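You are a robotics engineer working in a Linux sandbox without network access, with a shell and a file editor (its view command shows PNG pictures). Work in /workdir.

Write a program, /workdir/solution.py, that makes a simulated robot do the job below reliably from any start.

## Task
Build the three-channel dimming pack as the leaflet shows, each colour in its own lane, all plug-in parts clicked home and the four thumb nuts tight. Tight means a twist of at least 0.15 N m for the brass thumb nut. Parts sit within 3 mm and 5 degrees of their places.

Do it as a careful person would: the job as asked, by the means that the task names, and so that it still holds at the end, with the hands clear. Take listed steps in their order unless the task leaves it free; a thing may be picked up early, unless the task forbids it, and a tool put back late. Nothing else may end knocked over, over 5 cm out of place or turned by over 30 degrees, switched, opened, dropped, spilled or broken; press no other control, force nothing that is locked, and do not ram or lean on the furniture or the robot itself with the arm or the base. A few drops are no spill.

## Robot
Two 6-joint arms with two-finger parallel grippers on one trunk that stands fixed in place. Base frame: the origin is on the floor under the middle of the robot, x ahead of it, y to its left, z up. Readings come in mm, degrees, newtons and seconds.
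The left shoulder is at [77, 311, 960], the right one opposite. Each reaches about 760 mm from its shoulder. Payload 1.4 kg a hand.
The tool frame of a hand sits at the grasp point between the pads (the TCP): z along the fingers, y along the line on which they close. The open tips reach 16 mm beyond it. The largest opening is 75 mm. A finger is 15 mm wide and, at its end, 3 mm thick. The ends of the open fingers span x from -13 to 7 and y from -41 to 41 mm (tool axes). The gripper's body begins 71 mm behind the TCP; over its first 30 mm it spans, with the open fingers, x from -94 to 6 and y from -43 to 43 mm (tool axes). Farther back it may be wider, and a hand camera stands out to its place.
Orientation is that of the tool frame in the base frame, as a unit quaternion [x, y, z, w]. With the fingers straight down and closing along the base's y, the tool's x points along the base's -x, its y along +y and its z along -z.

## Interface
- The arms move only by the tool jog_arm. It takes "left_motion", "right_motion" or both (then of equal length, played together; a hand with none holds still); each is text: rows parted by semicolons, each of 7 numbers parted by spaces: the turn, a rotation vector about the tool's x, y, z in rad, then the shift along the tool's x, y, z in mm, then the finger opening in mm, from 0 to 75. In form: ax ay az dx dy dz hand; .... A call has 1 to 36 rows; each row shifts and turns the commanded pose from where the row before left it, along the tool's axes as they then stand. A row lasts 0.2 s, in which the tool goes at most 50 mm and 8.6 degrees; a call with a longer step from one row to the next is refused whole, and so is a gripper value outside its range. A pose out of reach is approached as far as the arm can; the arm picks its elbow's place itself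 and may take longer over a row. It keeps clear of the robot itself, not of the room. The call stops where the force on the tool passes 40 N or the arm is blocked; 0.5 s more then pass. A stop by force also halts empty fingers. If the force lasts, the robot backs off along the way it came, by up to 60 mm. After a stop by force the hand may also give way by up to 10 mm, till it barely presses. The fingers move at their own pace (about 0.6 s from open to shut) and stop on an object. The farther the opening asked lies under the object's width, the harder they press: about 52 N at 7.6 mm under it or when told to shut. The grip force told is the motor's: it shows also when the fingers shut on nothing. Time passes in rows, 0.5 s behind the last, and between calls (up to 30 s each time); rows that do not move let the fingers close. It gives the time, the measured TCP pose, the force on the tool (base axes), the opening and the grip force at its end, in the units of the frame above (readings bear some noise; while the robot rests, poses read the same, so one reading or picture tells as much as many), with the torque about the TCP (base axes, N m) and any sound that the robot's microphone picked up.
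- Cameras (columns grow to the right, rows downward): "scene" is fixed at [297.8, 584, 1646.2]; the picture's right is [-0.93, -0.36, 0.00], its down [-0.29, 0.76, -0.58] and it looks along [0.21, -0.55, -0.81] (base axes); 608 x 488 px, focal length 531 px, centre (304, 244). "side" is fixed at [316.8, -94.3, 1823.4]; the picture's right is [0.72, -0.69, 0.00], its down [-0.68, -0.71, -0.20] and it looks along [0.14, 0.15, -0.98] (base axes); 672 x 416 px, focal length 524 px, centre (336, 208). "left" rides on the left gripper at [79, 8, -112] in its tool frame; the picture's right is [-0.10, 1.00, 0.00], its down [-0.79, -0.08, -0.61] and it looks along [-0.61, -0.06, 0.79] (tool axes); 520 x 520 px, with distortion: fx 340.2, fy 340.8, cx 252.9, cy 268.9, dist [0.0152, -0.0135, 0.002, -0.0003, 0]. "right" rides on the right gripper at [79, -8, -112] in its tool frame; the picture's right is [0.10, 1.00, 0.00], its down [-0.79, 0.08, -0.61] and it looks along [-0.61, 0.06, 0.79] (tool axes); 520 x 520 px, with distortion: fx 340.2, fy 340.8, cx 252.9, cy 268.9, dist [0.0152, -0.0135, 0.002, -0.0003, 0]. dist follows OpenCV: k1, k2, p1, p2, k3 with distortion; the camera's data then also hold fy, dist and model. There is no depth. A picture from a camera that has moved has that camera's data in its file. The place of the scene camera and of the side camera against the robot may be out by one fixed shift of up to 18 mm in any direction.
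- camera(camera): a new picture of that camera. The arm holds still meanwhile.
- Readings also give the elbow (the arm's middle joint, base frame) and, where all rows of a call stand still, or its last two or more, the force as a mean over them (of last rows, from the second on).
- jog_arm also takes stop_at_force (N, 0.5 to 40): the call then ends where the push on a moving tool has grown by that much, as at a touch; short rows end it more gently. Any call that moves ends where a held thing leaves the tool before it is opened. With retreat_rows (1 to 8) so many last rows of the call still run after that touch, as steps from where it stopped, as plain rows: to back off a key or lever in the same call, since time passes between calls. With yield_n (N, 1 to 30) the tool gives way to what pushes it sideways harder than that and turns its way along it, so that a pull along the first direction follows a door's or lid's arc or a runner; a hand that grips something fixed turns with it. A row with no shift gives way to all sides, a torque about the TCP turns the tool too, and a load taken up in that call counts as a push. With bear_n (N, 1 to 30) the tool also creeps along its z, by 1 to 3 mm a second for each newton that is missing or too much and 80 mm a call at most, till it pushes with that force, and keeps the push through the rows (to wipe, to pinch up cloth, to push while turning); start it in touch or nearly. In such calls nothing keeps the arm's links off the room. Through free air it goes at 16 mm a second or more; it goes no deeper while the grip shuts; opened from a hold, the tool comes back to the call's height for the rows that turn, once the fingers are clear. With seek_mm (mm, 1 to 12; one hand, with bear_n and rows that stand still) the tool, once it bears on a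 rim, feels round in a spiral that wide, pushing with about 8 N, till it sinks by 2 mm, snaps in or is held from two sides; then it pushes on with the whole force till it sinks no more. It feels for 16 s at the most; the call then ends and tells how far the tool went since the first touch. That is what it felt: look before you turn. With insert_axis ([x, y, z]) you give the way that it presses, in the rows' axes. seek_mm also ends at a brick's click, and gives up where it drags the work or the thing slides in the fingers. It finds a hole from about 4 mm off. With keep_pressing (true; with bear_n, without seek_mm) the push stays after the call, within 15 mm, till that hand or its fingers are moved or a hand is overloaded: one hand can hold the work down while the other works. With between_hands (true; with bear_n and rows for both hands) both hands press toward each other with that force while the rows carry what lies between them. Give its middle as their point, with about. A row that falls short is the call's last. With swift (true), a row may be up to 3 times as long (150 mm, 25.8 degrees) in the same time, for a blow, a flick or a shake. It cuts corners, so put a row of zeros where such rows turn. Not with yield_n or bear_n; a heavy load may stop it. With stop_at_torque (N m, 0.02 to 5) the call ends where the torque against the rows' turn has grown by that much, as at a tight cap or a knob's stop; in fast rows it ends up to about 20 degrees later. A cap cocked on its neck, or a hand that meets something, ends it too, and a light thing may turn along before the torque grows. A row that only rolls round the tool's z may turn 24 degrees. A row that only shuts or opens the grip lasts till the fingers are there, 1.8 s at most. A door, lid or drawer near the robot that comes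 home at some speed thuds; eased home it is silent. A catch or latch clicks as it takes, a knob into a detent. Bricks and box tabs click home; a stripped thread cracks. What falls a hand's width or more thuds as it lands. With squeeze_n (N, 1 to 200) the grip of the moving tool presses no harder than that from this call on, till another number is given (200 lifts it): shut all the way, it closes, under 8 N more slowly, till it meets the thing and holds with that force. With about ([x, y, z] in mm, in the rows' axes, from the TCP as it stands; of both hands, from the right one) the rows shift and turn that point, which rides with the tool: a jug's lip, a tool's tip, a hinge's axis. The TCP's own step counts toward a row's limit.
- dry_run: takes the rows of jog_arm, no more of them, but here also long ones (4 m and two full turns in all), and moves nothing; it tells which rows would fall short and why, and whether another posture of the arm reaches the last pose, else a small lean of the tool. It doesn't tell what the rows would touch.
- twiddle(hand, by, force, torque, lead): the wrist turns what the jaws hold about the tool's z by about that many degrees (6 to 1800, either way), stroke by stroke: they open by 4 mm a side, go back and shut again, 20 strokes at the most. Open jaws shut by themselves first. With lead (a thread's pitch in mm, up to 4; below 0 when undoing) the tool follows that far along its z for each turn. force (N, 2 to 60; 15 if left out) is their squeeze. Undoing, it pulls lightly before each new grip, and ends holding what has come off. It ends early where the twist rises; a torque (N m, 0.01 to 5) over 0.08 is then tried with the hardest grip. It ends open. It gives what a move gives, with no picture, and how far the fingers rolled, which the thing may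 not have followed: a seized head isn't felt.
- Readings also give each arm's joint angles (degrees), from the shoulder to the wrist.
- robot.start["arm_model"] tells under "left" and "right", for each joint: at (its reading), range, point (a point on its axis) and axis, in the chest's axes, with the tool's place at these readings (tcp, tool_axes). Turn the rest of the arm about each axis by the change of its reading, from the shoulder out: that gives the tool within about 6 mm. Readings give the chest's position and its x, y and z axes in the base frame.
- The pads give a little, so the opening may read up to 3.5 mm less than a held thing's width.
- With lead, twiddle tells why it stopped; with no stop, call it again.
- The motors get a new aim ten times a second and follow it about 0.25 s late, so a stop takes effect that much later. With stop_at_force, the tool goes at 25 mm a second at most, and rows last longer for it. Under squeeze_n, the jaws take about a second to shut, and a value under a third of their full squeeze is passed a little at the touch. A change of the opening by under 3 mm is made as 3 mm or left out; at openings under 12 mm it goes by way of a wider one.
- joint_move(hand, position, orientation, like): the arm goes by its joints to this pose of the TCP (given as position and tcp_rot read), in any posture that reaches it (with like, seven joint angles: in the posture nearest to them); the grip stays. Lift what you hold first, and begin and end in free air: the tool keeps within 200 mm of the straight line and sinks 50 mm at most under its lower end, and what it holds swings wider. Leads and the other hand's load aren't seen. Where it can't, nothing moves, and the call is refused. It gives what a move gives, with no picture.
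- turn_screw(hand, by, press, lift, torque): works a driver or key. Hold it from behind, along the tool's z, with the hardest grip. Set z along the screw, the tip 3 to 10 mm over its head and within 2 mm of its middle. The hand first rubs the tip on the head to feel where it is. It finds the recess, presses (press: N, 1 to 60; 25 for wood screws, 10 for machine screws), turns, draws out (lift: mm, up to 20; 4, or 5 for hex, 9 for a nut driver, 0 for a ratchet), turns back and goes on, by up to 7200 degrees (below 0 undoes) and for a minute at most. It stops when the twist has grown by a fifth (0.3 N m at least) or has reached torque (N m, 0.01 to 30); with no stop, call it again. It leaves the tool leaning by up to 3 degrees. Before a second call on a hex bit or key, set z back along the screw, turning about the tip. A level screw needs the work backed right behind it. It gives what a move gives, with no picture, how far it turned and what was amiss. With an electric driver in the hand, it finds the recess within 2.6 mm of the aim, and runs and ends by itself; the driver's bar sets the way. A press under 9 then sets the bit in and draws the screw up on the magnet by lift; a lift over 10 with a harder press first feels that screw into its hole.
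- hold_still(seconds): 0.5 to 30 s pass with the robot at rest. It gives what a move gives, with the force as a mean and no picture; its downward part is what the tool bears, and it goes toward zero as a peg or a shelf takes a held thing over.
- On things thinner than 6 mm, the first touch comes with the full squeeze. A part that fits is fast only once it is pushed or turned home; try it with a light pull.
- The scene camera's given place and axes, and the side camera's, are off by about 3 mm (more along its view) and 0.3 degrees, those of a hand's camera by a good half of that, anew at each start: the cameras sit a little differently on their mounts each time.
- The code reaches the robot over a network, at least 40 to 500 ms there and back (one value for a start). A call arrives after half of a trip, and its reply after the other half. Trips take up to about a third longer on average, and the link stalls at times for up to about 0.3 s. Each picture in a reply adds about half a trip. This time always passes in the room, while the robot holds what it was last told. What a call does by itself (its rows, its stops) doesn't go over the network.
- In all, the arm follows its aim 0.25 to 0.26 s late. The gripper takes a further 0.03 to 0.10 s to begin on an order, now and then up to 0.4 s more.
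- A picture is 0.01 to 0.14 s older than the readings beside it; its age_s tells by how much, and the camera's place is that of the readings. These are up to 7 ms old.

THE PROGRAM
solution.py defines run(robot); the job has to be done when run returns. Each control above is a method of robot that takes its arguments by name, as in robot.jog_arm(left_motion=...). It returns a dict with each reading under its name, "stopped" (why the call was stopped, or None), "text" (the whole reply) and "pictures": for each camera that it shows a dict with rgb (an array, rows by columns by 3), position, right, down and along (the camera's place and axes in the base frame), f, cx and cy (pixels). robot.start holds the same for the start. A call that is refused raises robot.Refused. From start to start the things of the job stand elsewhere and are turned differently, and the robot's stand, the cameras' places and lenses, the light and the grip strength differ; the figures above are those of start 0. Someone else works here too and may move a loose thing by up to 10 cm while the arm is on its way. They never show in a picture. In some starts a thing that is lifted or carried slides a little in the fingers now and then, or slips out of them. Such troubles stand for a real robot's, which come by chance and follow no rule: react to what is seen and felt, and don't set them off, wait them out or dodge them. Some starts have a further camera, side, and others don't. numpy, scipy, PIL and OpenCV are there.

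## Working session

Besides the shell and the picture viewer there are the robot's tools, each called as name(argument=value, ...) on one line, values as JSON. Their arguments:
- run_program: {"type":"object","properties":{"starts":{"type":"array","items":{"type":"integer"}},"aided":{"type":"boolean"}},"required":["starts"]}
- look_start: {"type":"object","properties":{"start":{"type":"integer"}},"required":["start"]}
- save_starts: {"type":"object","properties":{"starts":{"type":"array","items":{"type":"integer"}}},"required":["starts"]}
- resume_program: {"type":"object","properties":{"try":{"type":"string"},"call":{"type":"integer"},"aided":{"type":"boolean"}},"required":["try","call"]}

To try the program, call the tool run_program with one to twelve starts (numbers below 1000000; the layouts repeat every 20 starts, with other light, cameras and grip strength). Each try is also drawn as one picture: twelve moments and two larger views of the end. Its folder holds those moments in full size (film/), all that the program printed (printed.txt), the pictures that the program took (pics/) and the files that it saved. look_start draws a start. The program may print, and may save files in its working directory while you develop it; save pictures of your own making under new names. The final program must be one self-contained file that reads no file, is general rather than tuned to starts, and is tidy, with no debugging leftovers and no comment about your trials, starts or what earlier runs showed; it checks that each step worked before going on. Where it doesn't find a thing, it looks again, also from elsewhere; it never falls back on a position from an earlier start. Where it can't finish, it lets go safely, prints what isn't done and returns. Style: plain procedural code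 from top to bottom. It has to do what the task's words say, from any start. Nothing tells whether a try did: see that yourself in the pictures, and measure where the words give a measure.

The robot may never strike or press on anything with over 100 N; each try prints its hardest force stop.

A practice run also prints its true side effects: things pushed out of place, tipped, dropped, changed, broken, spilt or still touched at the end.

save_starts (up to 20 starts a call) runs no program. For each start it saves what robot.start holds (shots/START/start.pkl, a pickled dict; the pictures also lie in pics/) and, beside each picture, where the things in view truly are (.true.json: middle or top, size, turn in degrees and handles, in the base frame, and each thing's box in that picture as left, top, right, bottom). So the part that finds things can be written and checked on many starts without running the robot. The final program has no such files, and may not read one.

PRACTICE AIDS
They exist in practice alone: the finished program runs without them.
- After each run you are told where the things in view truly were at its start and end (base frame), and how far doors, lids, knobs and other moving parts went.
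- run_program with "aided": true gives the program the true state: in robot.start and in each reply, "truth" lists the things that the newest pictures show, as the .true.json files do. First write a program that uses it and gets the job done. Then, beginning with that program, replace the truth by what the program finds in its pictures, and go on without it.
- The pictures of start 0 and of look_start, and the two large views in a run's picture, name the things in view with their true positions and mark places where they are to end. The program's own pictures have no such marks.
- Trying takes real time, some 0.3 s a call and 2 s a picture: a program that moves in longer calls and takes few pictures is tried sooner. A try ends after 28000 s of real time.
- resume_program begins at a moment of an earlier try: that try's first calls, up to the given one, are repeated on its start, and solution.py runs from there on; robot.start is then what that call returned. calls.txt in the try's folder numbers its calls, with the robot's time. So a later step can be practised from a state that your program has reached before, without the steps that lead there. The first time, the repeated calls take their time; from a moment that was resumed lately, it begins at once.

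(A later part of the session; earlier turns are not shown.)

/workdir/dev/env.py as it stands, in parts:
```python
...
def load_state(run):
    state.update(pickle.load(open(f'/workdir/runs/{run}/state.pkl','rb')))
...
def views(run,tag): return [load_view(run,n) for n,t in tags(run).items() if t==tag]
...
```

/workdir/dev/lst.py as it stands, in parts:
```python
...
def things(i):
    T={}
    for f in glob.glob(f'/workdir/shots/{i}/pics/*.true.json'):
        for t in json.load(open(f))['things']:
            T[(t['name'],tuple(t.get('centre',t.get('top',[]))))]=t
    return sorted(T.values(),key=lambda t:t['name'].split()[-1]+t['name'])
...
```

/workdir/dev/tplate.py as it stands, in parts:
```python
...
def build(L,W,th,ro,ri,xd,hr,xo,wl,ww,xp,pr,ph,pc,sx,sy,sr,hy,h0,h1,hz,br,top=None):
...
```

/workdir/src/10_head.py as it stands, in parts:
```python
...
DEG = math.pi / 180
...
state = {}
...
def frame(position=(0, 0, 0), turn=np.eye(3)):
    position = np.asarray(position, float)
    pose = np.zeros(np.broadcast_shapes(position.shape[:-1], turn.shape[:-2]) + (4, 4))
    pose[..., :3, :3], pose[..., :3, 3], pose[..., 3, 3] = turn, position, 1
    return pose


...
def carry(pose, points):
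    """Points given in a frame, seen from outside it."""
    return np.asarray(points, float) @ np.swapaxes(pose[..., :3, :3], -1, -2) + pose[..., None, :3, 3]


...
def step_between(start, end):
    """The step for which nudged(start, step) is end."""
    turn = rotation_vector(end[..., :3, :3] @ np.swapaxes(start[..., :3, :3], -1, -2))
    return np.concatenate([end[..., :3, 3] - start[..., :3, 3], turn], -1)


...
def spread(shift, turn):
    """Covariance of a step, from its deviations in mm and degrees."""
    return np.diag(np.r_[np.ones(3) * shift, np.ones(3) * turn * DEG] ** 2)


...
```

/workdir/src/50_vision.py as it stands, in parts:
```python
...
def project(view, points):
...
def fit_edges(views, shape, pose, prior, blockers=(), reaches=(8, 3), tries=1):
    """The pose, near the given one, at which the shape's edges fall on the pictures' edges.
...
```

View /workdir/tmp/a.png

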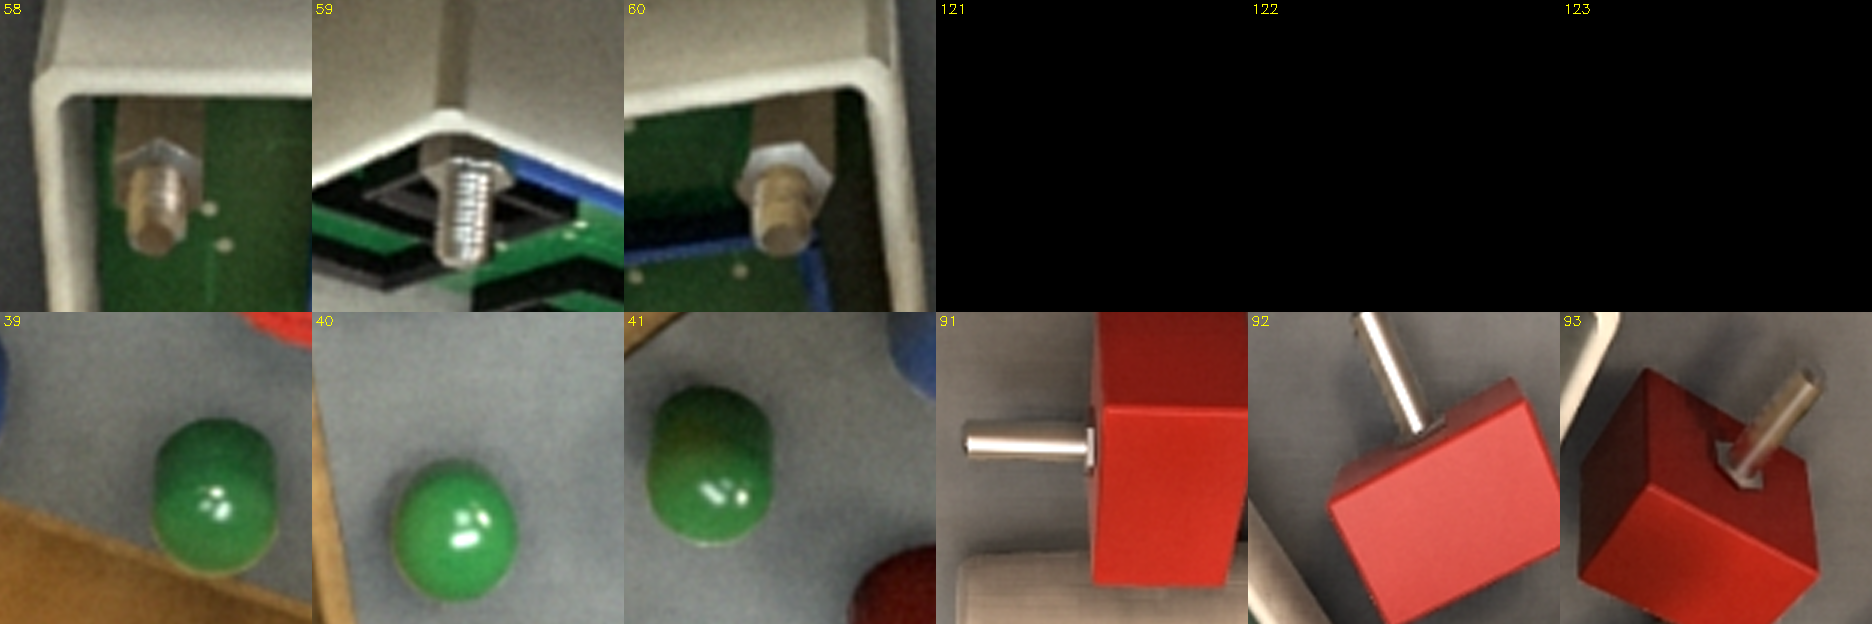

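```bash
cd /workdir/dev; cat > t8.py <<'EOF'
exec(open('tplate.py').read().split('G=[]')[0])
S=build(**par)
for i in (0,5,19):
    load_state(DATA[i]); T=frame(carry(state['case'],[[26,-253,10]])[0],state['case'][:3,:3]); print(len(things(i)),things(i)[-1]['name'])
    for v in views(DATA[i],'part 15'):
        r=fit_edges([v],S,T,spread(3,.7),(),(12,5,3),40); print(i,v['n'],round(r['match'],2),r['count'],step_between(T,r['pose'])/U6, project(v,T[:3,3]))
for v in views(DATA[19],'near')[15:]: print(v['hand'],v['tool'][:3,3],v['joints']/DEG)
EOF
python3 t8.py
```

```text
16 black face plate
0 45 0.62 875 [ 0.42 -8.99 -3.14  0.06  0.3   0.17] [250.08 102.82]
0 46 0.36 892 [-1.03 -9.2  -1.42 -0.14  1.25 -0.12] [254.92 109.83]
0 47 0.18 881 [-1.16  0.02 -1.06 -0.24  1.1  -0.14] [257.46 111.42]
0 48 0.18 834 [ 1.3  -0.22 -3.31  0.13  0.15  0.53] [257.28 106.52]
0 49 0.22 831 [-1.78  1.69 -1.4   0.08  0.42  0.27] [259.65  96.15]
0 50 0.19 843 [-1.36  0.67 -1.99 -0.36 -0.34 -0.27] [258.48 111.34]
0 51 0.26 810 [ 0.93  0.7  -3.38 -0.53 -0.   -0.13] [261.98 109.26]
16 black face plate
5 45 0.63 743 [ -0.53 -10.38  -3.9   -0.3    0.46   0.25] [252.6  102.09]
5 46 0.28 869 [-0.3  -6.08  5.13  0.17 -0.4  -0.01] [259.19 106.07]
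5 47 0.14 869 [-0.95 -0.74 -4.31 -0.28  0.18  0.41] [262.02 119.04]
5 48 0.14 798 [-2.58  3.87 -2.04  0.2   0.45  0.66] [261.99 104.37]
5 49 0.19 882 [-3.39 -2.17  0.75 -0.87  0.24 -0.69] [266.39 103.92]
5 50 0.18 871 [-1.78  1.14 -0.29 -0.04  0.72  0.2 ] [258.24 119.89]
5 51 0.17 779 [ 2.47 -3.72  4.08 -0.08  0.37  0.08] [257.06 117.42]
16 black face plate
19 45 0.63 745 [  1.38 -10.6   -3.13  -0.39   0.15   0.37] [269.84  96.54]
19 46 0.2 863 [ 1.66 -0.42 -3.67 -0.62 -0.08 -0.23] [278.11 112.25]
19 47 0.17 937 [-0.94  4.15 -0.99 -0.16  1.12  0.12] [274.32 139.62]
19 48 0.18 862 [-0.33  1.75 -2.45 -0.    0.8   0.63] [275.8 118.3]
19 49 0.23 887 [ 1.58 -2.66 -4.75 -0.12 -0.03  0.47] [274.11 111.17]
19 50 0.2 920 [ 1.65  1.38 -2.76 -0.26  0.88 -0.  ] [251.33 144.25]
19 51 0.24 761 [ 0.49 -1.42 -5.57 -1.18  0.77  0.02] [239.66 122.66]
left [419.44 -87.58 854.26] [-47.89  73.51 -75.24 -10.02 -12.11 -42.23]
left [419.34 -87.69 854.89] [-47.92  73.44 -75.24  -9.97 -12.11 -42.39]
left [418.7  -88.51 854.84] [-48.03  73.44 -75.24 -10.02 -12.11 -42.35]
```

```bash
cd /workdir/dev; sed -i 's/\[\[26,-253,10\]\]/[[26,-263,7]]/' tplate.py; rm ../tmp/a.png; time python3 tplate.py
```

```text
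42
match 0.686 L=65.97 W=115.92 th=3.02 ro=20.21 ri=16.65 xd=-34.92 hr=4.34 xo=37.03 wl=29.93 ww=35.89 xp=1.07 pr=5.02 ph=6.73 sx=52.98 sy=102.99 sr=3.67 hy=31.07 h0=-12.65 h1=47.25 hz=23.74 br=2.89
   last step [-0.   -0.   -0.   -0.    0.    0.   -0.   -0.   -0.   -0.    0.   -0.    0.   -0.   -0.   -0.   -0.   -0.12  0.1  -0.03 -0.  ]
real	0m14.072s
user	0m22.715s
sys	0m0.998s
```

View /workdir/tmp/a.png

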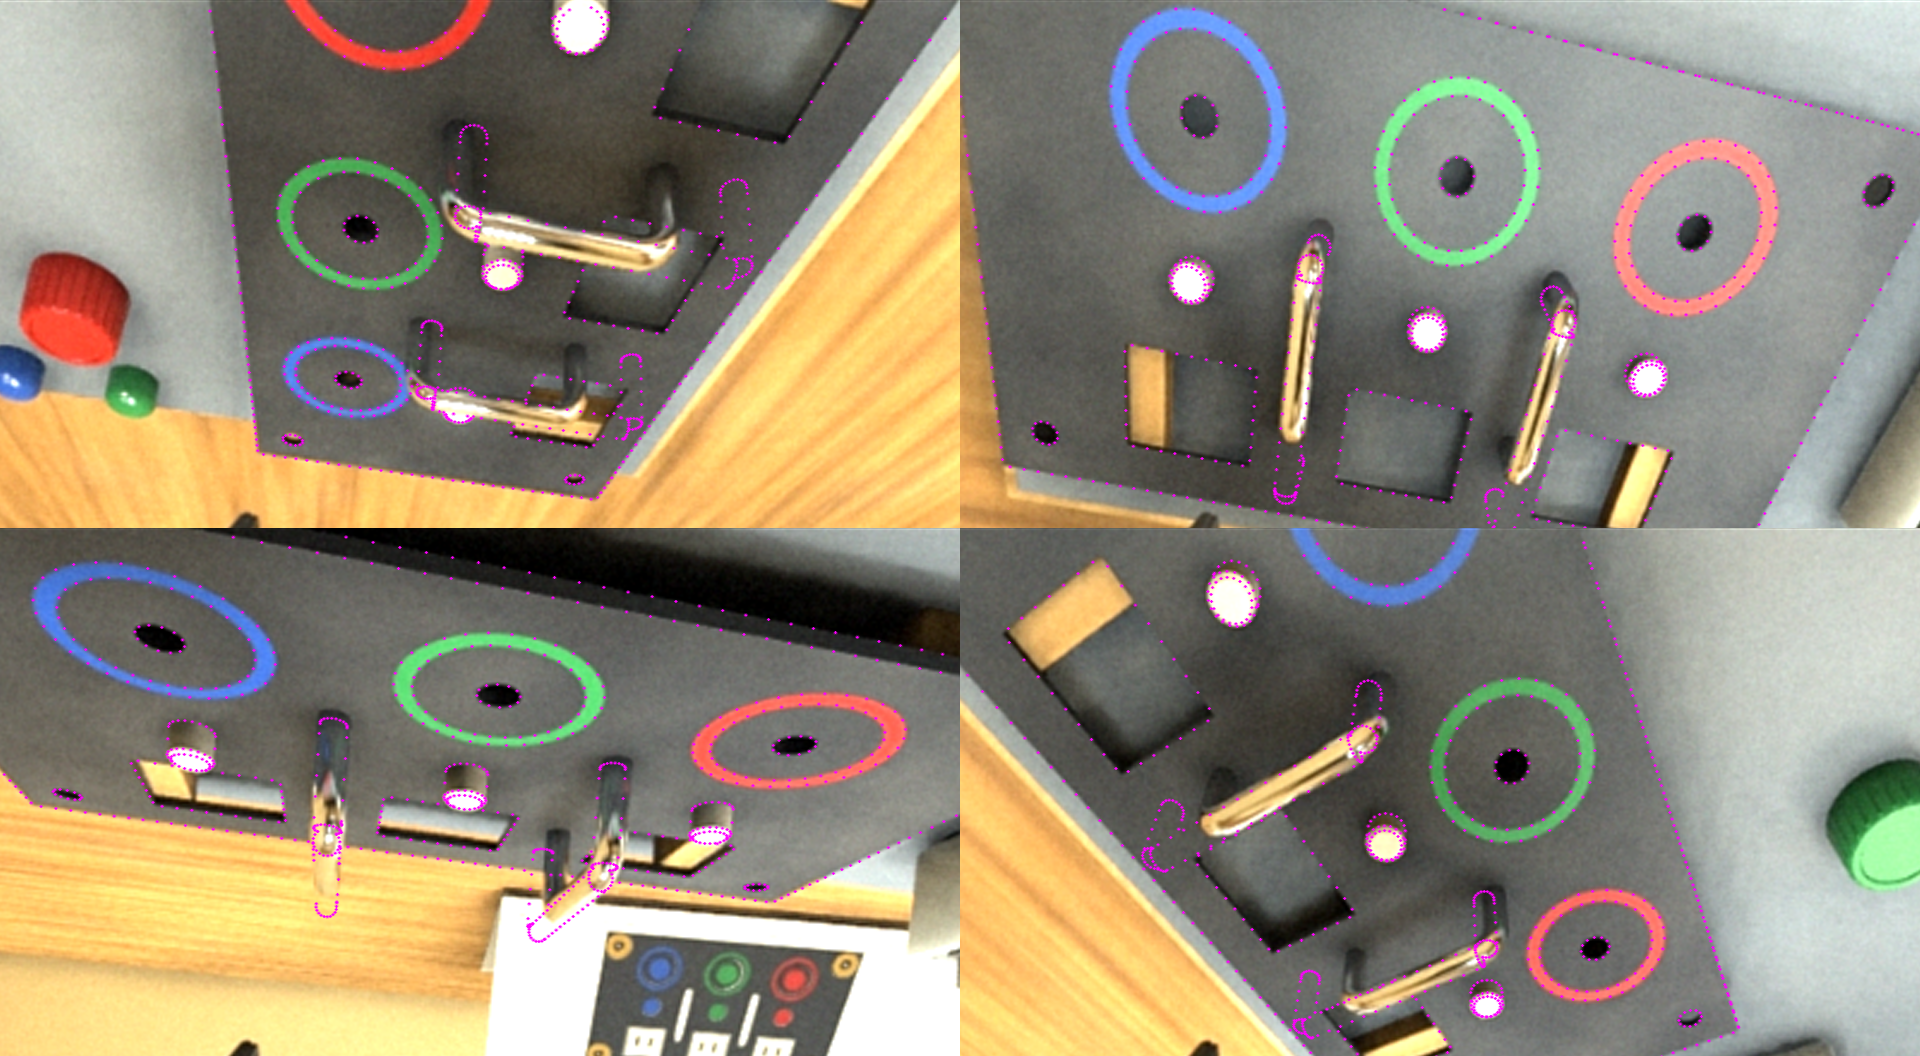

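```bash
cd /workdir; ls; ls src dev; wc -l src/*; cat src/10_head.py src/20_arm.py
```

```text
dev
pics
runs
shots
solution.py
src
start0
tmp
dev:
__pycache__
build.py
cal0.py
draw.py
env.py
fing.py
geo1.py
geo2.py
hooks.py
kin.py
lib0.py
lst.py
mont.py
plot.py
sfm.py
sheet.py
t1.py
t2.py
t3.py
t4.py
t5.py
t6.py
t7.py
t8.py
t9.py
tcase.py
tplate.py
tune.py
vis0.py
x1.py
x2.py

src:
10_head.py
20_arm.py
30_motion.py
40_shapes.py
45_models.py
50_vision.py
55_room.py
60_calib.py
   95 src/10_head.py
   93 src/20_arm.py
   96 src/30_motion.py
   58 src/40_shapes.py
   51 src/45_models.py
  129 src/50_vision.py
  135 src/55_room.py
  138 src/60_calib.py
  795 total
"""Builds the three-channel dimming pack.

The hand cameras do the measuring. Sightings of the fixed case calibrate each arm, shape models fitted to the
pictures give the pose of every part, and a small search finds grasps (with regrasps on the mat where a part lies
the wrong way). Lengths are in mm and angles in radians; poses are 4 x 4 matrices in the base frame.
"""
import itertools
import math

import cv2
import numpy as np
from scipy.optimize import least_squares
from scipy.spatial import ConvexHull
from scipy.spatial.transform import Rotation

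DEG = math.pi / 180
UP = np.array([0., 0., 1.])
DOWN = np.diag([-1., 1., -1.])
HANDS = ('left', 'right')

state = {}


class Trouble(Exception):
    """A step did not go as planned."""


# ---------------------------------------------------------------------------------------------------- geometry

def about(axis, angle):
    """Rotation about a coordinate axis (0, 1 or 2); the angle may be an array."""
    i, j = (axis + 1) % 3, (axis + 2) % 3
    turn = np.zeros(np.shape(angle) + (3, 3))
    turn[..., axis, axis] = 1
    turn[..., i, i] = turn[..., j, j] = np.cos(angle)
    turn[..., j, i] = np.sin(angle)
    turn[..., i, j] = -np.sin(angle)
    return turn


def rotation(vector):
    return Rotation.from_rotvec(np.array(vector, float)).as_matrix()


def rotation_vector(turn):
    return Rotation.from_matrix(turn).as_rotvec()


def frame(position=(0, 0, 0), turn=np.eye(3)):
    position = np.asarray(position, float)
    pose = np.zeros(np.broadcast_shapes(position.shape[:-1], turn.shape[:-2]) + (4, 4))
    pose[..., :3, :3], pose[..., :3, 3], pose[..., 3, 3] = turn, position, 1
    return pose


def inverse(pose):
    back = np.swapaxes(pose[..., :3, :3], -1, -2)
    return frame(-(back @ pose[..., :3, 3:])[..., 0], back)


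def carry(pose, points):
    """Points given in a frame, seen from outside it."""
    return np.asarray(points, float) @ np.swapaxes(pose[..., :3, :3], -1, -2) + pose[..., None, :3, 3]


def nudged(pose, step):
    """The pose shifted by step[:3] and turned about its own origin by step[3:], both in outer axes."""
    step = np.asarray(step, float)
    return frame(pose[..., :3, 3] + step[..., :3], rotation(step[..., 3:]) @ pose[..., :3, :3])


def step_between(start, end):
    """The step for which nudged(start, step) is end."""
    turn = rotation_vector(end[..., :3, :3] @ np.swapaxes(start[..., :3, :3], -1, -2))
    return np.concatenate([end[..., :3, 3] - start[..., :3, 3], turn], -1)


def raised(pose, height):
    return frame(pose[..., :3, 3] + np.multiply.outer(height, UP), pose[..., :3, :3])


def unit(vector):
    return vector / np.maximum(np.linalg.norm(vector, axis=-1, keepdims=True), 1e-9)


def spread(shift, turn):
    """Covariance of a step, from its deviations in mm and degrees."""
    return np.diag(np.r_[np.ones(3) * shift, np.ones(3) * turn * DEG] ** 2)


def tool_turn(yaw, tilt):
    """Fingers down, then leaned forward (camera low) by tilt and turned about the vertical by yaw."""
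    return about(2, yaw) @ about(1, -tilt) @ DOWN


# ---------------------------------------------------------------------------------------------------- arm model

SHOULDER = {'left': np.array([60., 300., 960.]), 'right': np.array([60., -300., 960.])}
SHOULDER_OFFSET, UPPER_ARM, FOREARM, WRIST_LINK = 20., 264., np.array([245., 0., 60.]), 74.
WRIST_TO_TCP = np.array([44., 0., 166.3])
JOINT_LOW = np.array([-140, -87, -61, -177, -86, -117]) * DEG
JOINT_HIGH = np.array([140, 117, 84, -3, 86, 117]) * DEG
STIFFNESS = np.array([80., 80., 80., 10., 10., 10.]) * 1000
FRICTION = np.array([.15, .45, .3, .3, .3, .35]) * DEG
BACKLASH = .13 * DEG
LINK_WEIGHTS = np.array([12., 9., 4.5, 4., 7.])


def arm_chain(hand, joints):
    """Tool pose, a point on each joint axis, and the axes. At zero the upper arm stands and the fingers hang."""
    swing = about(2, joints[..., 0])
    upper, fore, wrist = (swing @ about(1, joints[..., 1:k].sum(-1)) for k in (2, 3, 4))
    bent = wrist @ about(0, joints[..., 4])
    turn = bent @ about(2, joints[..., 5]) @ DOWN
    shoulder = SHOULDER[hand] + SHOULDER_OFFSET * swing[..., 0]
    elbow = shoulder + UPPER_ARM * upper[..., 2]
    knuckle = elbow + fore @ FOREARM
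    centre = knuckle - WRIST_LINK * wrist[..., 2]
    points = np.stack([SHOULDER[hand] + 0 * shoulder, shoulder, elbow, knuckle, centre, centre], -2)
    axes = np.stack([swing[..., 2], swing[..., 1], swing[..., 1], swing[..., 1], wrist[..., 0], bent[..., 2]], -2)
    return frame(centre + turn @ WRIST_TO_TCP, turn), points, axes


def arm_pose(hand, joints):
    return arm_chain(hand, joints)[0]


def arm_joints(hand, pose, least_bend=1.):
    """Joints for a tool pose. A pose beyond reach is drawn in towards the shoulder, at its own height."""
    centre = pose[..., :3, 3] - pose[..., :3, :3] @ WRIST_TO_TCP - SHOULDER[hand]
    swing = np.arctan2(centre[..., 1], centre[..., 0])
    rest = about(2, -swing) @ pose[..., :3, :3] @ DOWN
    pitch = np.arctan2(rest[..., 0, 2], rest[..., 2, 2])
    out = np.hypot(centre[..., 0], centre[..., 1]) - SHOULDER_OFFSET + WRIST_LINK * np.sin(pitch)
    up = centre[..., 2] + WRIST_LINK * np.cos(pitch)
    length, crook = np.linalg.norm(FOREARM), math.atan2(FOREARM[0], FOREARM[2])
    cosine = (out ** 2 + up ** 2 - UPPER_ARM ** 2 - length ** 2) / (2 * UPPER_ARM * length)
    bend = np.arccos(np.clip(cosine, -1, math.cos(least_bend * DEG)))
    along, across = UPPER_ARM + length * np.cos(bend), length * np.sin(bend)
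    lean = np.arccos(np.clip(up / np.hypot(along, across), -1, 1)) - np.arctan2(across, along)
    return np.stack([swing, lean, bend - crook, pitch - lean - bend + crook, -np.arcsin(np.clip(rest[..., 1, 2], -1, 1)),
                     np.arctan2(rest[..., 1, 0], rest[..., 1, 1])], -1)


def arm_jacobian(hand, joints, point=None):
    """Step of a point on the tool (the TCP by default) for each radian of each joint."""
    pose, points, axes = arm_chain(hand, joints)
    point = pose[:3, 3] if point is None else point
    return np.vstack([np.cross(axes, point - points).T, axes.T])


def gravity_torques(hand, joints):
    pose, points, axes = arm_chain(hand, joints)
    gripper = carry(pose, [[-44, 0, -90]])
    masses = np.concatenate([(points[..., 1:4, :] + points[..., 2:5, :]) / 2, points[..., 5:, :], gripper], -2)
    borne = (np.arange(5) >= np.arange(6)[:, None] - 1) * LINK_WEIGHTS
    levers = borne @ masses - borne.sum(1)[:, None] * points
    return (np.cross(levers, -UP) * axes).sum(-1) / 1000


def joint_errors(hand, joints, terms=None):
    """How far the joints truly lie from their readings: an offset and a sag under gravity."""
    terms = state[hand]['terms'] if terms is None else terms
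    return terms[:6] + terms[6:12] * gravity_torques(hand, joints)


def camera_mount(hand, terms=None):
    terms = state[hand]['terms'] if terms is None else terms
    return nudged(state[hand]['mount'], terms[12:18])


def true_pose(hand, joints, terms=None):
    return arm_pose(hand, joints + joint_errors(hand, joints, terms))


def readings_for(hand, pose):
    """The joint readings at which the tool truly has this pose."""
    joints = arm_joints(hand, pose, 18.)
    return np.clip(joints - joint_errors(hand, joints - joint_errors(hand, joints)), JOINT_LOW, JOINT_HIGH)


def joint_slack(hand, pose):
    """The least room, in degrees, that any joint has left at a pose; negative where it can't be reached."""
    true = arm_joints(hand, pose)
    read = true - joint_errors(hand, true)
    return np.minimum(np.minimum(read - JOINT_LOW, JOINT_HIGH - read).min(-1), true[..., 2] - JOINT_LOW[2] - 3 * DEG) / DEG
```

```bash
cd /workdir; cat src/30_motion.py src/40_shapes.py src/45_models.py src/50_vision.py
```

```text
# ---------------------------------------------------------------------------------------------------- moving

def reading(hand, name):
    return state['reply'][f'{hand}_{name}']


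def read_pose(hand):
    return frame(reading(hand, 'position'), Rotation.from_quat(reading(hand, 'tcp_rot')).as_matrix())


def read_joints(hand):
    return arm_joints(hand, read_pose(hand))


def tool_pose(hand):
    return true_pose(hand, read_joints(hand))


def heard(sound):
    return sound in state['reply']['text'].lower()


def play(hand, aims, gaps=None, **options):
    """Commands one joint aim a row. Tells whether the rows ran through."""
    arm = state[hand]
    gaps = [arm['gap']] * len(aims) if gaps is None else gaps
    poses = arm_pose(hand, np.vstack([arm['aim'], np.clip(aims, JOINT_LOW, JOINT_HIGH)]))
    steps = inverse(poses[:-1]) @ poses[1:]
    rows = [' '.join(f'{value:.5f}' for value in (*rotation_vector(step[:3, :3]), *step[:3, 3], gap))
            for step, gap in zip(steps, gaps)]
    for first in range(0, len(rows), 36):
        state['reply'] = state['robot'].jog_arm(**{hand + '_motion': '; '.join(rows[first:first + 36])}, **options)
        if state['reply']['stopped']:
            arm.update(aim=np.clip(read_joints(hand), JOINT_LOW, JOINT_HIGH), gap=gaps[first], anchored=False)
            return False
    arm.update(aim=arm_joints(hand, poses[-1]), gap=gaps[-1])
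    return True


def paced(hand, corners, pace=1.):
    """Rows through joint aims, eased in and out, at a share of the top speed."""
    corners = np.clip(corners, JOINT_LOW, JOINT_HIGH)
    fine = np.vstack([np.linspace(a, b, 12, endpoint=False) for a, b in zip(corners, corners[1:])] + [corners[-1]])
    poses = arm_pose(hand, fine)
    steps = step_between(poses[:-1], poses[1:])
    effort = np.maximum(np.linalg.norm(steps[:, :3], axis=1) / 46, np.linalg.norm(steps[:, 3:], axis=1) / (8 * DEG))
    clock = np.r_[0, np.cumsum(effort / pace + 1e-9)]
    speeds = np.ones(math.ceil(clock[-1] + 1))
    speeds[[0, -1]] = .5
    marks = np.cumsum(speeds) / speeds.sum() * clock[-1]
    return np.column_stack([np.interp(marks, clock, column) for column in fine.T])


def straight(hand, start, end):
    """Joint readings along a straight line of the tool."""
    step = step_between(start, end)
    count = math.ceil(max(np.linalg.norm(step[:3]) / 12, np.linalg.norm(step[3:]) / (4 * DEG), 1))
    return readings_for(hand, nudged(start, np.linspace(0, 1, count + 1)[1:, None] * step))


def follow(hand, corners, pace=1., gap=None):
    """Takes the arm through joint readings, aiming past them by its droop and friction."""
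    arm = state[hand]
    corners = np.vstack([read_joints(hand), corners])
    drag, aims = arm['aim'] - corners[0] - arm['droop'], [arm['aim']]
    for before, after in zip(corners, corners[1:]):
        share = np.minimum(np.abs(after - before) / (.15 * DEG), 1)
        drag = (1 - share) * np.clip(drag, -FRICTION, FRICTION) + share * FRICTION * np.sign(after - before)
        aims.append(after + arm['droop'] + drag)
    rows = paced(hand, aims, pace)
    if not play(hand, rows, None if gap is None else [gap] * len(rows)):
        raise Trouble(f'the {hand} arm was stopped: {state["reply"]["stopped"]}')
    miss = corners[-1] - read_joints(hand)
    if np.abs(miss).max() > 8 * DEG:
        arm.update(aim=np.clip(read_joints(hand), JOINT_LOW, JOINT_HIGH), anchored=False)
        raise Trouble(f'the {hand} arm fell short of its goal')
    arm['droop'] = np.clip(arm['droop'] + .4 * np.clip(miss, -DEG, DEG), -2 * DEG, 2 * DEG)


def anchor(hand):
    """Makes the commanded pose known, in free air."""
    joints = np.clip(read_joints(hand) + state[hand]['droop'], JOINT_LOW + 2 * DEG, JOINT_HIGH - 2 * DEG)
    pose = arm_pose(hand, joints)
    side = 1 if hand == 'left' else -1
    like = np.insert(joints / DEG * [-side, 1, 1, 1, side, side] + [0, 0, 90, 90, 90, 0], 2, 0)
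    state['reply'] = state['robot'].joint_move(hand=hand, position=pose[:3, 3].tolist(), like=like.tolist(),
                                               orientation=Rotation.from_matrix(pose[:3, :3]).as_quat().tolist())
    state[hand].update(aim=joints, anchored=True)


def set_gap(hand, gap, **options):
    """Moves the fingers and gives the opening that they reach."""
    play(hand, [state[hand]['aim']], [float(np.clip(gap, 0, 75))], **options)
    return reading(hand, 'finger_gap')


# ---------------------------------------------------------------------------------------------------- shapes

def rectangle(length, width, z, x=0., y=0.):
    """Corners of a level rectangle that is length long in x and width wide in y."""
    return np.array([[x + i * length / 2, y + j * width / 2, z] for i, j in ((1, 1), (-1, 1), (-1, -1), (1, -1))])


def circle(radius, z, x=0., y=0., count=20):
    angles = np.arange(count) * 2 * math.pi / count
    return np.column_stack([x + radius * np.cos(angles), y + radius * np.sin(angles), np.full(count, float(z))])


def block(length, width, bottom, top, x=0., y=0.):
    return np.vstack([rectangle(length, width, bottom, x, y), rectangle(length, width, top, x, y)])


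def drum(radius, bottom, top, x=0., y=0., count=20):
    return np.vstack([circle(radius, bottom, x, y, count), circle(radius, top, x, y, count)])


def loop(points):
    return np.vstack([points, points[:1]])


def make_shape(solids, lines=(), screens=(), spacing=3.):
    """A model from convex solids (whose edges show), drawn lines, and convex screens (which only hide things)."""
    planes, first, edges = [], [], []
    for index, points in enumerate([*solids, *screens]):
        hull = ConvexHull(points)
        first.append(len(planes))
        planes.extend(np.unique(hull.equations.round(4), axis=0))
        for face, others in enumerate(hull.neighbors if index < len(solids) else []):
            for other in others[others > face]:
                normals = hull.equations[[face, other], :3]
                ends = points[np.intersect1d(hull.simplices[face], hull.simplices[other])]
                if normals[0] @ normals[1] < .9995:
                    edges.append((*ends, normals if normals[0] @ normals[1] > .75 else np.zeros((2, 3))))
    edges += [(a, b, np.zeros((2, 3))) for line in lines for a, b in zip(line, line[1:])]
    samples = []
    for a, b, normals in edges:
        count = max(1, round(np.linalg.norm(b - a) / spacing))
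        samples += [(a + (b - a) * (k + .5) / count, unit(b - a), normals) for k in range(count)]
    at, along, sides = (np.array(column) for column in zip(*samples))
    return dict(solids=[*solids, *screens], corners=np.vstack([*solids, *screens]), planes=np.array(planes),
                first=first, at=at, along=along, sides=sides)


def blocks_sight(shape, pose, eye, points, swell):
    """Which of the points the shape, swollen by so many mm, hides from the eye."""
    eye, points = (eye - pose[:3, 3]) @ pose[:3, :3], (points - pose[:3, 3]) @ pose[:3, :3]
    normals = shape['planes'][:, :3]
    rates = (points - eye) @ normals.T + 1e-9
    shares = (swell - shape['planes'][:, 3] - normals @ eye) / rates
    enter = np.maximum.reduceat(np.where(rates < 0, shares, 0), shape['first'], 1)
    leave = np.minimum.reduceat(np.where(rates > 0, shares, 1), shape['first'], 1)
    return (np.maximum(enter, 0) < np.minimum(leave, 1)).any(1)


# ---------------------------------------------------------------------------------------------------- the kit

LANES = (62., 0., -62.)
STUDS = [(x, y) for x in (54., -54.) for y in (104., -104.)]
SOCKETS = {'outlet': (37., 28., 34.), 'fuse': (1., 12., 24.), 'dimmer': (-35., 30., 36.)}
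BOARD_Z, RIM, MAT_DROP, TABLE_DROP = 756., 26.3, 5., 16.


def case_shape():
    """The open case. Its origin is the middle of the board; x points away from the dimmers' side."""
    lines, screens = [], []
    for side in (-1, 1):
        screens += [block(2.7, 232, -MAT_DROP, RIM, x=side * 64.65), block(132, 2.7, -MAT_DROP, RIM, y=side * 114.65)]
        for inset, z in ((.1, RIM), (2.75, RIM), (4.3, 0), (.1, -MAT_DROP)):
            lines += [np.array([[side * (66 - inset), y, z] for y in (-108, 108)]),
                      np.array([[x, side * (116 - inset), z] for x in (-58, 58)])]
    for (x, length, width), y in itertools.product(SOCKETS.values(), LANES):
        lines += [loop(rectangle(length + 2 * out, width + 2 * out, z, x, y))
                  for out, z in ((.25, 0), (.25, 4.7), (1.75, 6.8), (3.4, 6.8), (3.4, 0))]
        for side in (-1, 1):
            screens += [np.vstack([block(3.1, width + 6.8, 0, 4.7, x + side * (length / 2 + 1.85), y),
                                   rectangle(1.6, width + 6.8, 6.8, x + side * (length / 2 + 2.6), y)]),
                        np.vstack([block(length + 6.8, 3.1, 0, 4.7, x, y + side * (width / 2 + 1.85)),
                                   rectangle(length + 6.8, 1.6, 6.8, x, y + side * (width / 2 + 2.6))])]
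    screens += [drum(5, 0, RIM + 10, x, y, 6) for x, y in STUDS]
    return make_shape([], lines, screens, 5.)


FINGER = np.array([[14.5, -5, 2.6], [12, -8, 2.8], [4, -15, 3.7], [-3, -23, 4.9], [-10, -32, 6.2], [-18, -43, 9],
                   [-29, -62, 13.6], [-38, -96, 17.3], [-71, -96, 25]])
FINGER_EDGE = 6.5


def finger_slices(gap):
    """Both fingers as convex slices; FINGER holds a height, how far the blade reaches back there, and its thickness."""
    return [np.array([[x, side * (gap / 2 + y), z] for z, back, thick in pair for x in (FINGER_EDGE, back)
                      for y in (0, thick)]) for side in (-1, 1) for pair in zip(FINGER, FINGER[1:])]


def gripper_shape(gap):
    if ('gripper', gap) not in state:
        state['gripper', gap] = make_shape([block(104, 104, -130, -69, x=-44)], screens=finger_slices(gap), spacing=99)
    return state['gripper', gap]


CASE = case_shape()


MAT = make_shape([block(316, 760, 0, 11, -42)], spacing=8.)


# ---------------------------------------------------------------------------------------------------- pictures

def picture_pose(picture):
    turn = Rotation.from_matrix(np.column_stack([picture['right'], picture['down'], picture['along']])).as_matrix()
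    return frame(picture['position'], turn)


def make_view(picture, hand=None):
    smooth = cv2.GaussianBlur(picture['rgb'].astype(np.float32), (0, 0), .7)
    view = dict(image=smooth, slopes=[cv2.Scharr(smooth, -1, *way, scale=1 / 32) for way in ((1, 0), (0, 1))],
                focal=np.array([picture['f'], picture.get('fy', picture['f'])]), hand=hand, camera=picture_pose(picture),
                centre=np.array([picture['cx'], picture['cy']]), lens=np.array(picture.get('dist', [0.] * 5), float))
    if hand:
        view.update(joints=arm_joints(hand, view['camera'] @ inverse(state[hand]['mount'])),
                    gap=reading(hand, 'finger_gap'))
        place_view(view)
    return view


def place_view(view):
    """Sets a hand camera's view where the present calibration puts it."""
    view['tool'] = true_pose(view['hand'], view['joints'])
    view['camera'] = view['tool'] @ camera_mount(view['hand'])


def look(camera):
    return make_view(state['robot'].camera(camera=camera)['pictures'][camera], camera if camera in HANDS else None)


def project(view, points):
    local = (points - view['camera'][:3, 3]) @ view['camera'][:3, :3]
    flat = local[..., :2] / np.maximum(local[..., 2:], 1)
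    k1, k2, p1, p2, _ = view['lens']
    square = np.minimum((flat ** 2).sum(-1, keepdims=True), 2)
    bent = flat * (1 + k1 * square + k2 * square ** 2 + 2 * flat @ [[p2], [p1]]) + square * [p2, p1]
    return bent * view['focal'] + view['centre']


def rays(view, pixels):
    lens = np.array([[view['focal'][0], 0, view['centre'][0]], [0, view['focal'][1], view['centre'][1]], [0, 0, 1]])
    flat = cv2.undistortPoints(np.array(pixels, float).reshape(-1, 1, 2), lens, view['lens']).reshape(-1, 2)
    return unit(np.column_stack([flat, np.ones(len(flat))]) @ view['camera'][:3, :3].T)


def on_level(view, pixels, z):
    ways = rays(view, pixels)
    return view['camera'][:3, 3] + ways * (z - view['camera'][2, 3]) / np.minimum(ways[:, 2:], -.02)


def sample(image, pixels):
    """Picture values at an array of pixel positions."""
    flat = np.asarray(pixels, np.float32).reshape(-1, pixels.shape[-2], 2)
    values = cv2.remap(image, flat, None, cv2.INTER_CUBIC, borderMode=cv2.BORDER_REPLICATE)
    return values.reshape(pixels.shape[:-1] + image.shape[2:])


def in_sight(view, points, blockers=(), swell=1.):
    """Which points lie in the picture, behind neither the hand nor one of the (shape, pose) blockers."""
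    pixels = project(view, points)
    seen = ((pixels > 3) & (pixels < np.array(view['image'].shape[1::-1]) - 4)).all(-1)
    if view['hand']:
        blockers = [*blockers, (gripper_shape(round(view['gap'])), view['tool'])]
    for shape, pose in blockers:
        seen[seen] = ~blocks_sight(shape, pose, view['camera'][:3, 3], points[seen], swell)
    return seen


def edge_evidence(view, shape, pose, blockers, reach):
    """For each visible edge sample: how a step of the pose moves it, and the picture's edges near it."""
    eye, axes = view['camera'][:3, 3], view['camera'][:3, :3]
    facing = (shape['sides'] * (carry(inverse(pose), [eye]) - shape['at'])[:, None]).sum(-1)
    index = np.flatnonzero(facing[:, 0] * facing[:, 1] <= 0)
    at, along = carry(pose, shape['at'][index]), shape['along'][index] @ pose[:3, :3].T
    seen = (np.abs((unit(at - eye) * along).sum(1)) < .96) & in_sight(view, at, blockers)
    seen[seen] = ~blocks_sight(shape, pose, eye, at[seen], -.12)
    if seen.sum() < 6:
        return None
    at, along, index = at[seen], along[seen], index[seen]
    pixels = project(view, at)
    tangent = unit(project(view, at + along) - pixels)
    normal = tangent[:, ::-1] * [1, -1]
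    offsets = np.arange(-reach - .5, reach + .6, .5)
    probes = pixels[:, None] + normal[:, None] * offsets[:, None]
    slopes = np.stack([sample(slope, probes) for slope in view['slopes']], -1)
    across, lengthwise = (np.linalg.norm((slopes * way[:, None, None]).sum(-1), axis=-1) for way in (normal, tangent))
    left, middle, right = across[:, :-2], across[:, 1:-1], across[:, 2:]
    strength = np.where((middle > left) & (middle >= right), np.maximum(middle - 1.5 * lengthwise[:, 1:-1], 0), 0)
    peaks = offsets[1:-1] + .25 * (left - right) / np.minimum(left - 2 * middle + right, -1e-6)
    best = np.argsort(-strength, 1)[:, :2 + int(reach / 3)]
    strength, peaks = np.take_along_axis(strength, best, 1), np.take_along_axis(np.clip(peaks, -99, 99), best, 1)
    local = (at - eye) @ axes
    pull = np.column_stack([normal, -(normal * local[:, :2]).sum(1) / local[:, 2]]) / local[:, 2:] @ axes.T
    pull *= view['focal'][0]
    return np.hstack([pull, np.cross(at - pose[:3, 3], pull)]), peaks, strength ** 2 / (strength ** 2 + 25), index


def fit_edges(views, shape, pose, prior, blockers=(), reaches=(8, 3), tries=1):
    """The pose, near the given one, at which the shape's edges fall on the pictures' edges.

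    Gives a dict with the pose, the information that the pictures hold on it, the number of samples in sight and the
    share of them that match. Of several views each may be a little shifted.
    """
    start, extra = pose, 3 * len(views) * (len(views) > 1)
    firmness = np.diag(np.r_[np.zeros(6), np.full(extra, 1.)])
    firmness[:6, :6] = np.linalg.inv(prior)
    for stage, reach in enumerate(reaches):
        found = [(k, edge_evidence(view, shape, pose, blockers, reach)) for k, view in enumerate(views)]
        found = [(k, *evidence) for k, evidence in found if evidence]
        if not found:
            return dict(pose=start, information=np.zeros((6, 6)), count=0, match=0.)
        moves = np.vstack([np.hstack([move, np.kron(np.arange(extra // 3) == k, move[:, :3])]) for k, move, *_ in found])
        peaks, weights = (np.vstack([entry[column] for entry in found]) for column in (2, 3))
        home = np.r_[step_between(pose, start), np.zeros(extra)]
        steps = np.zeros((tries if stage == 0 else 1, 6 + extra))
        steps[1:, :6] = np.random.default_rng(0).multivariate_normal(np.zeros(6), prior, len(steps) - 1)
        worth = min(1, 60 * len(found) / len(moves))
        for blur in np.geomspace(reach / (3 if len(steps) > 1 else 2), .6, 9):
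            belief = weights * np.exp(-.5 * ((peaks - (steps @ moves.T)[..., None]) / blur) ** 2)
            total = belief.sum(-1) + 1e-9
            trust = total / (total + .15) * worth / max(blur / 2, .4) ** 2
            information = moves.T @ (trust[..., None] * moves)
            wanted = (trust * (belief * peaks).sum(-1) / total) @ moves + firmness @ home
            steps = np.linalg.solve(information + firmness, wanted[..., None])[..., 0]
        best = np.argmax(worth * np.log(total + .15).sum(1) - .5 * ((steps - home) @ firmness * (steps - home)).sum(1))
        pose = nudged(pose, steps[best, :6])
    return dict(pose=pose, information=information[best, :6, :6], count=len(moves),
                match=float(np.minimum(total[best] / .6, 1).mean()))
```

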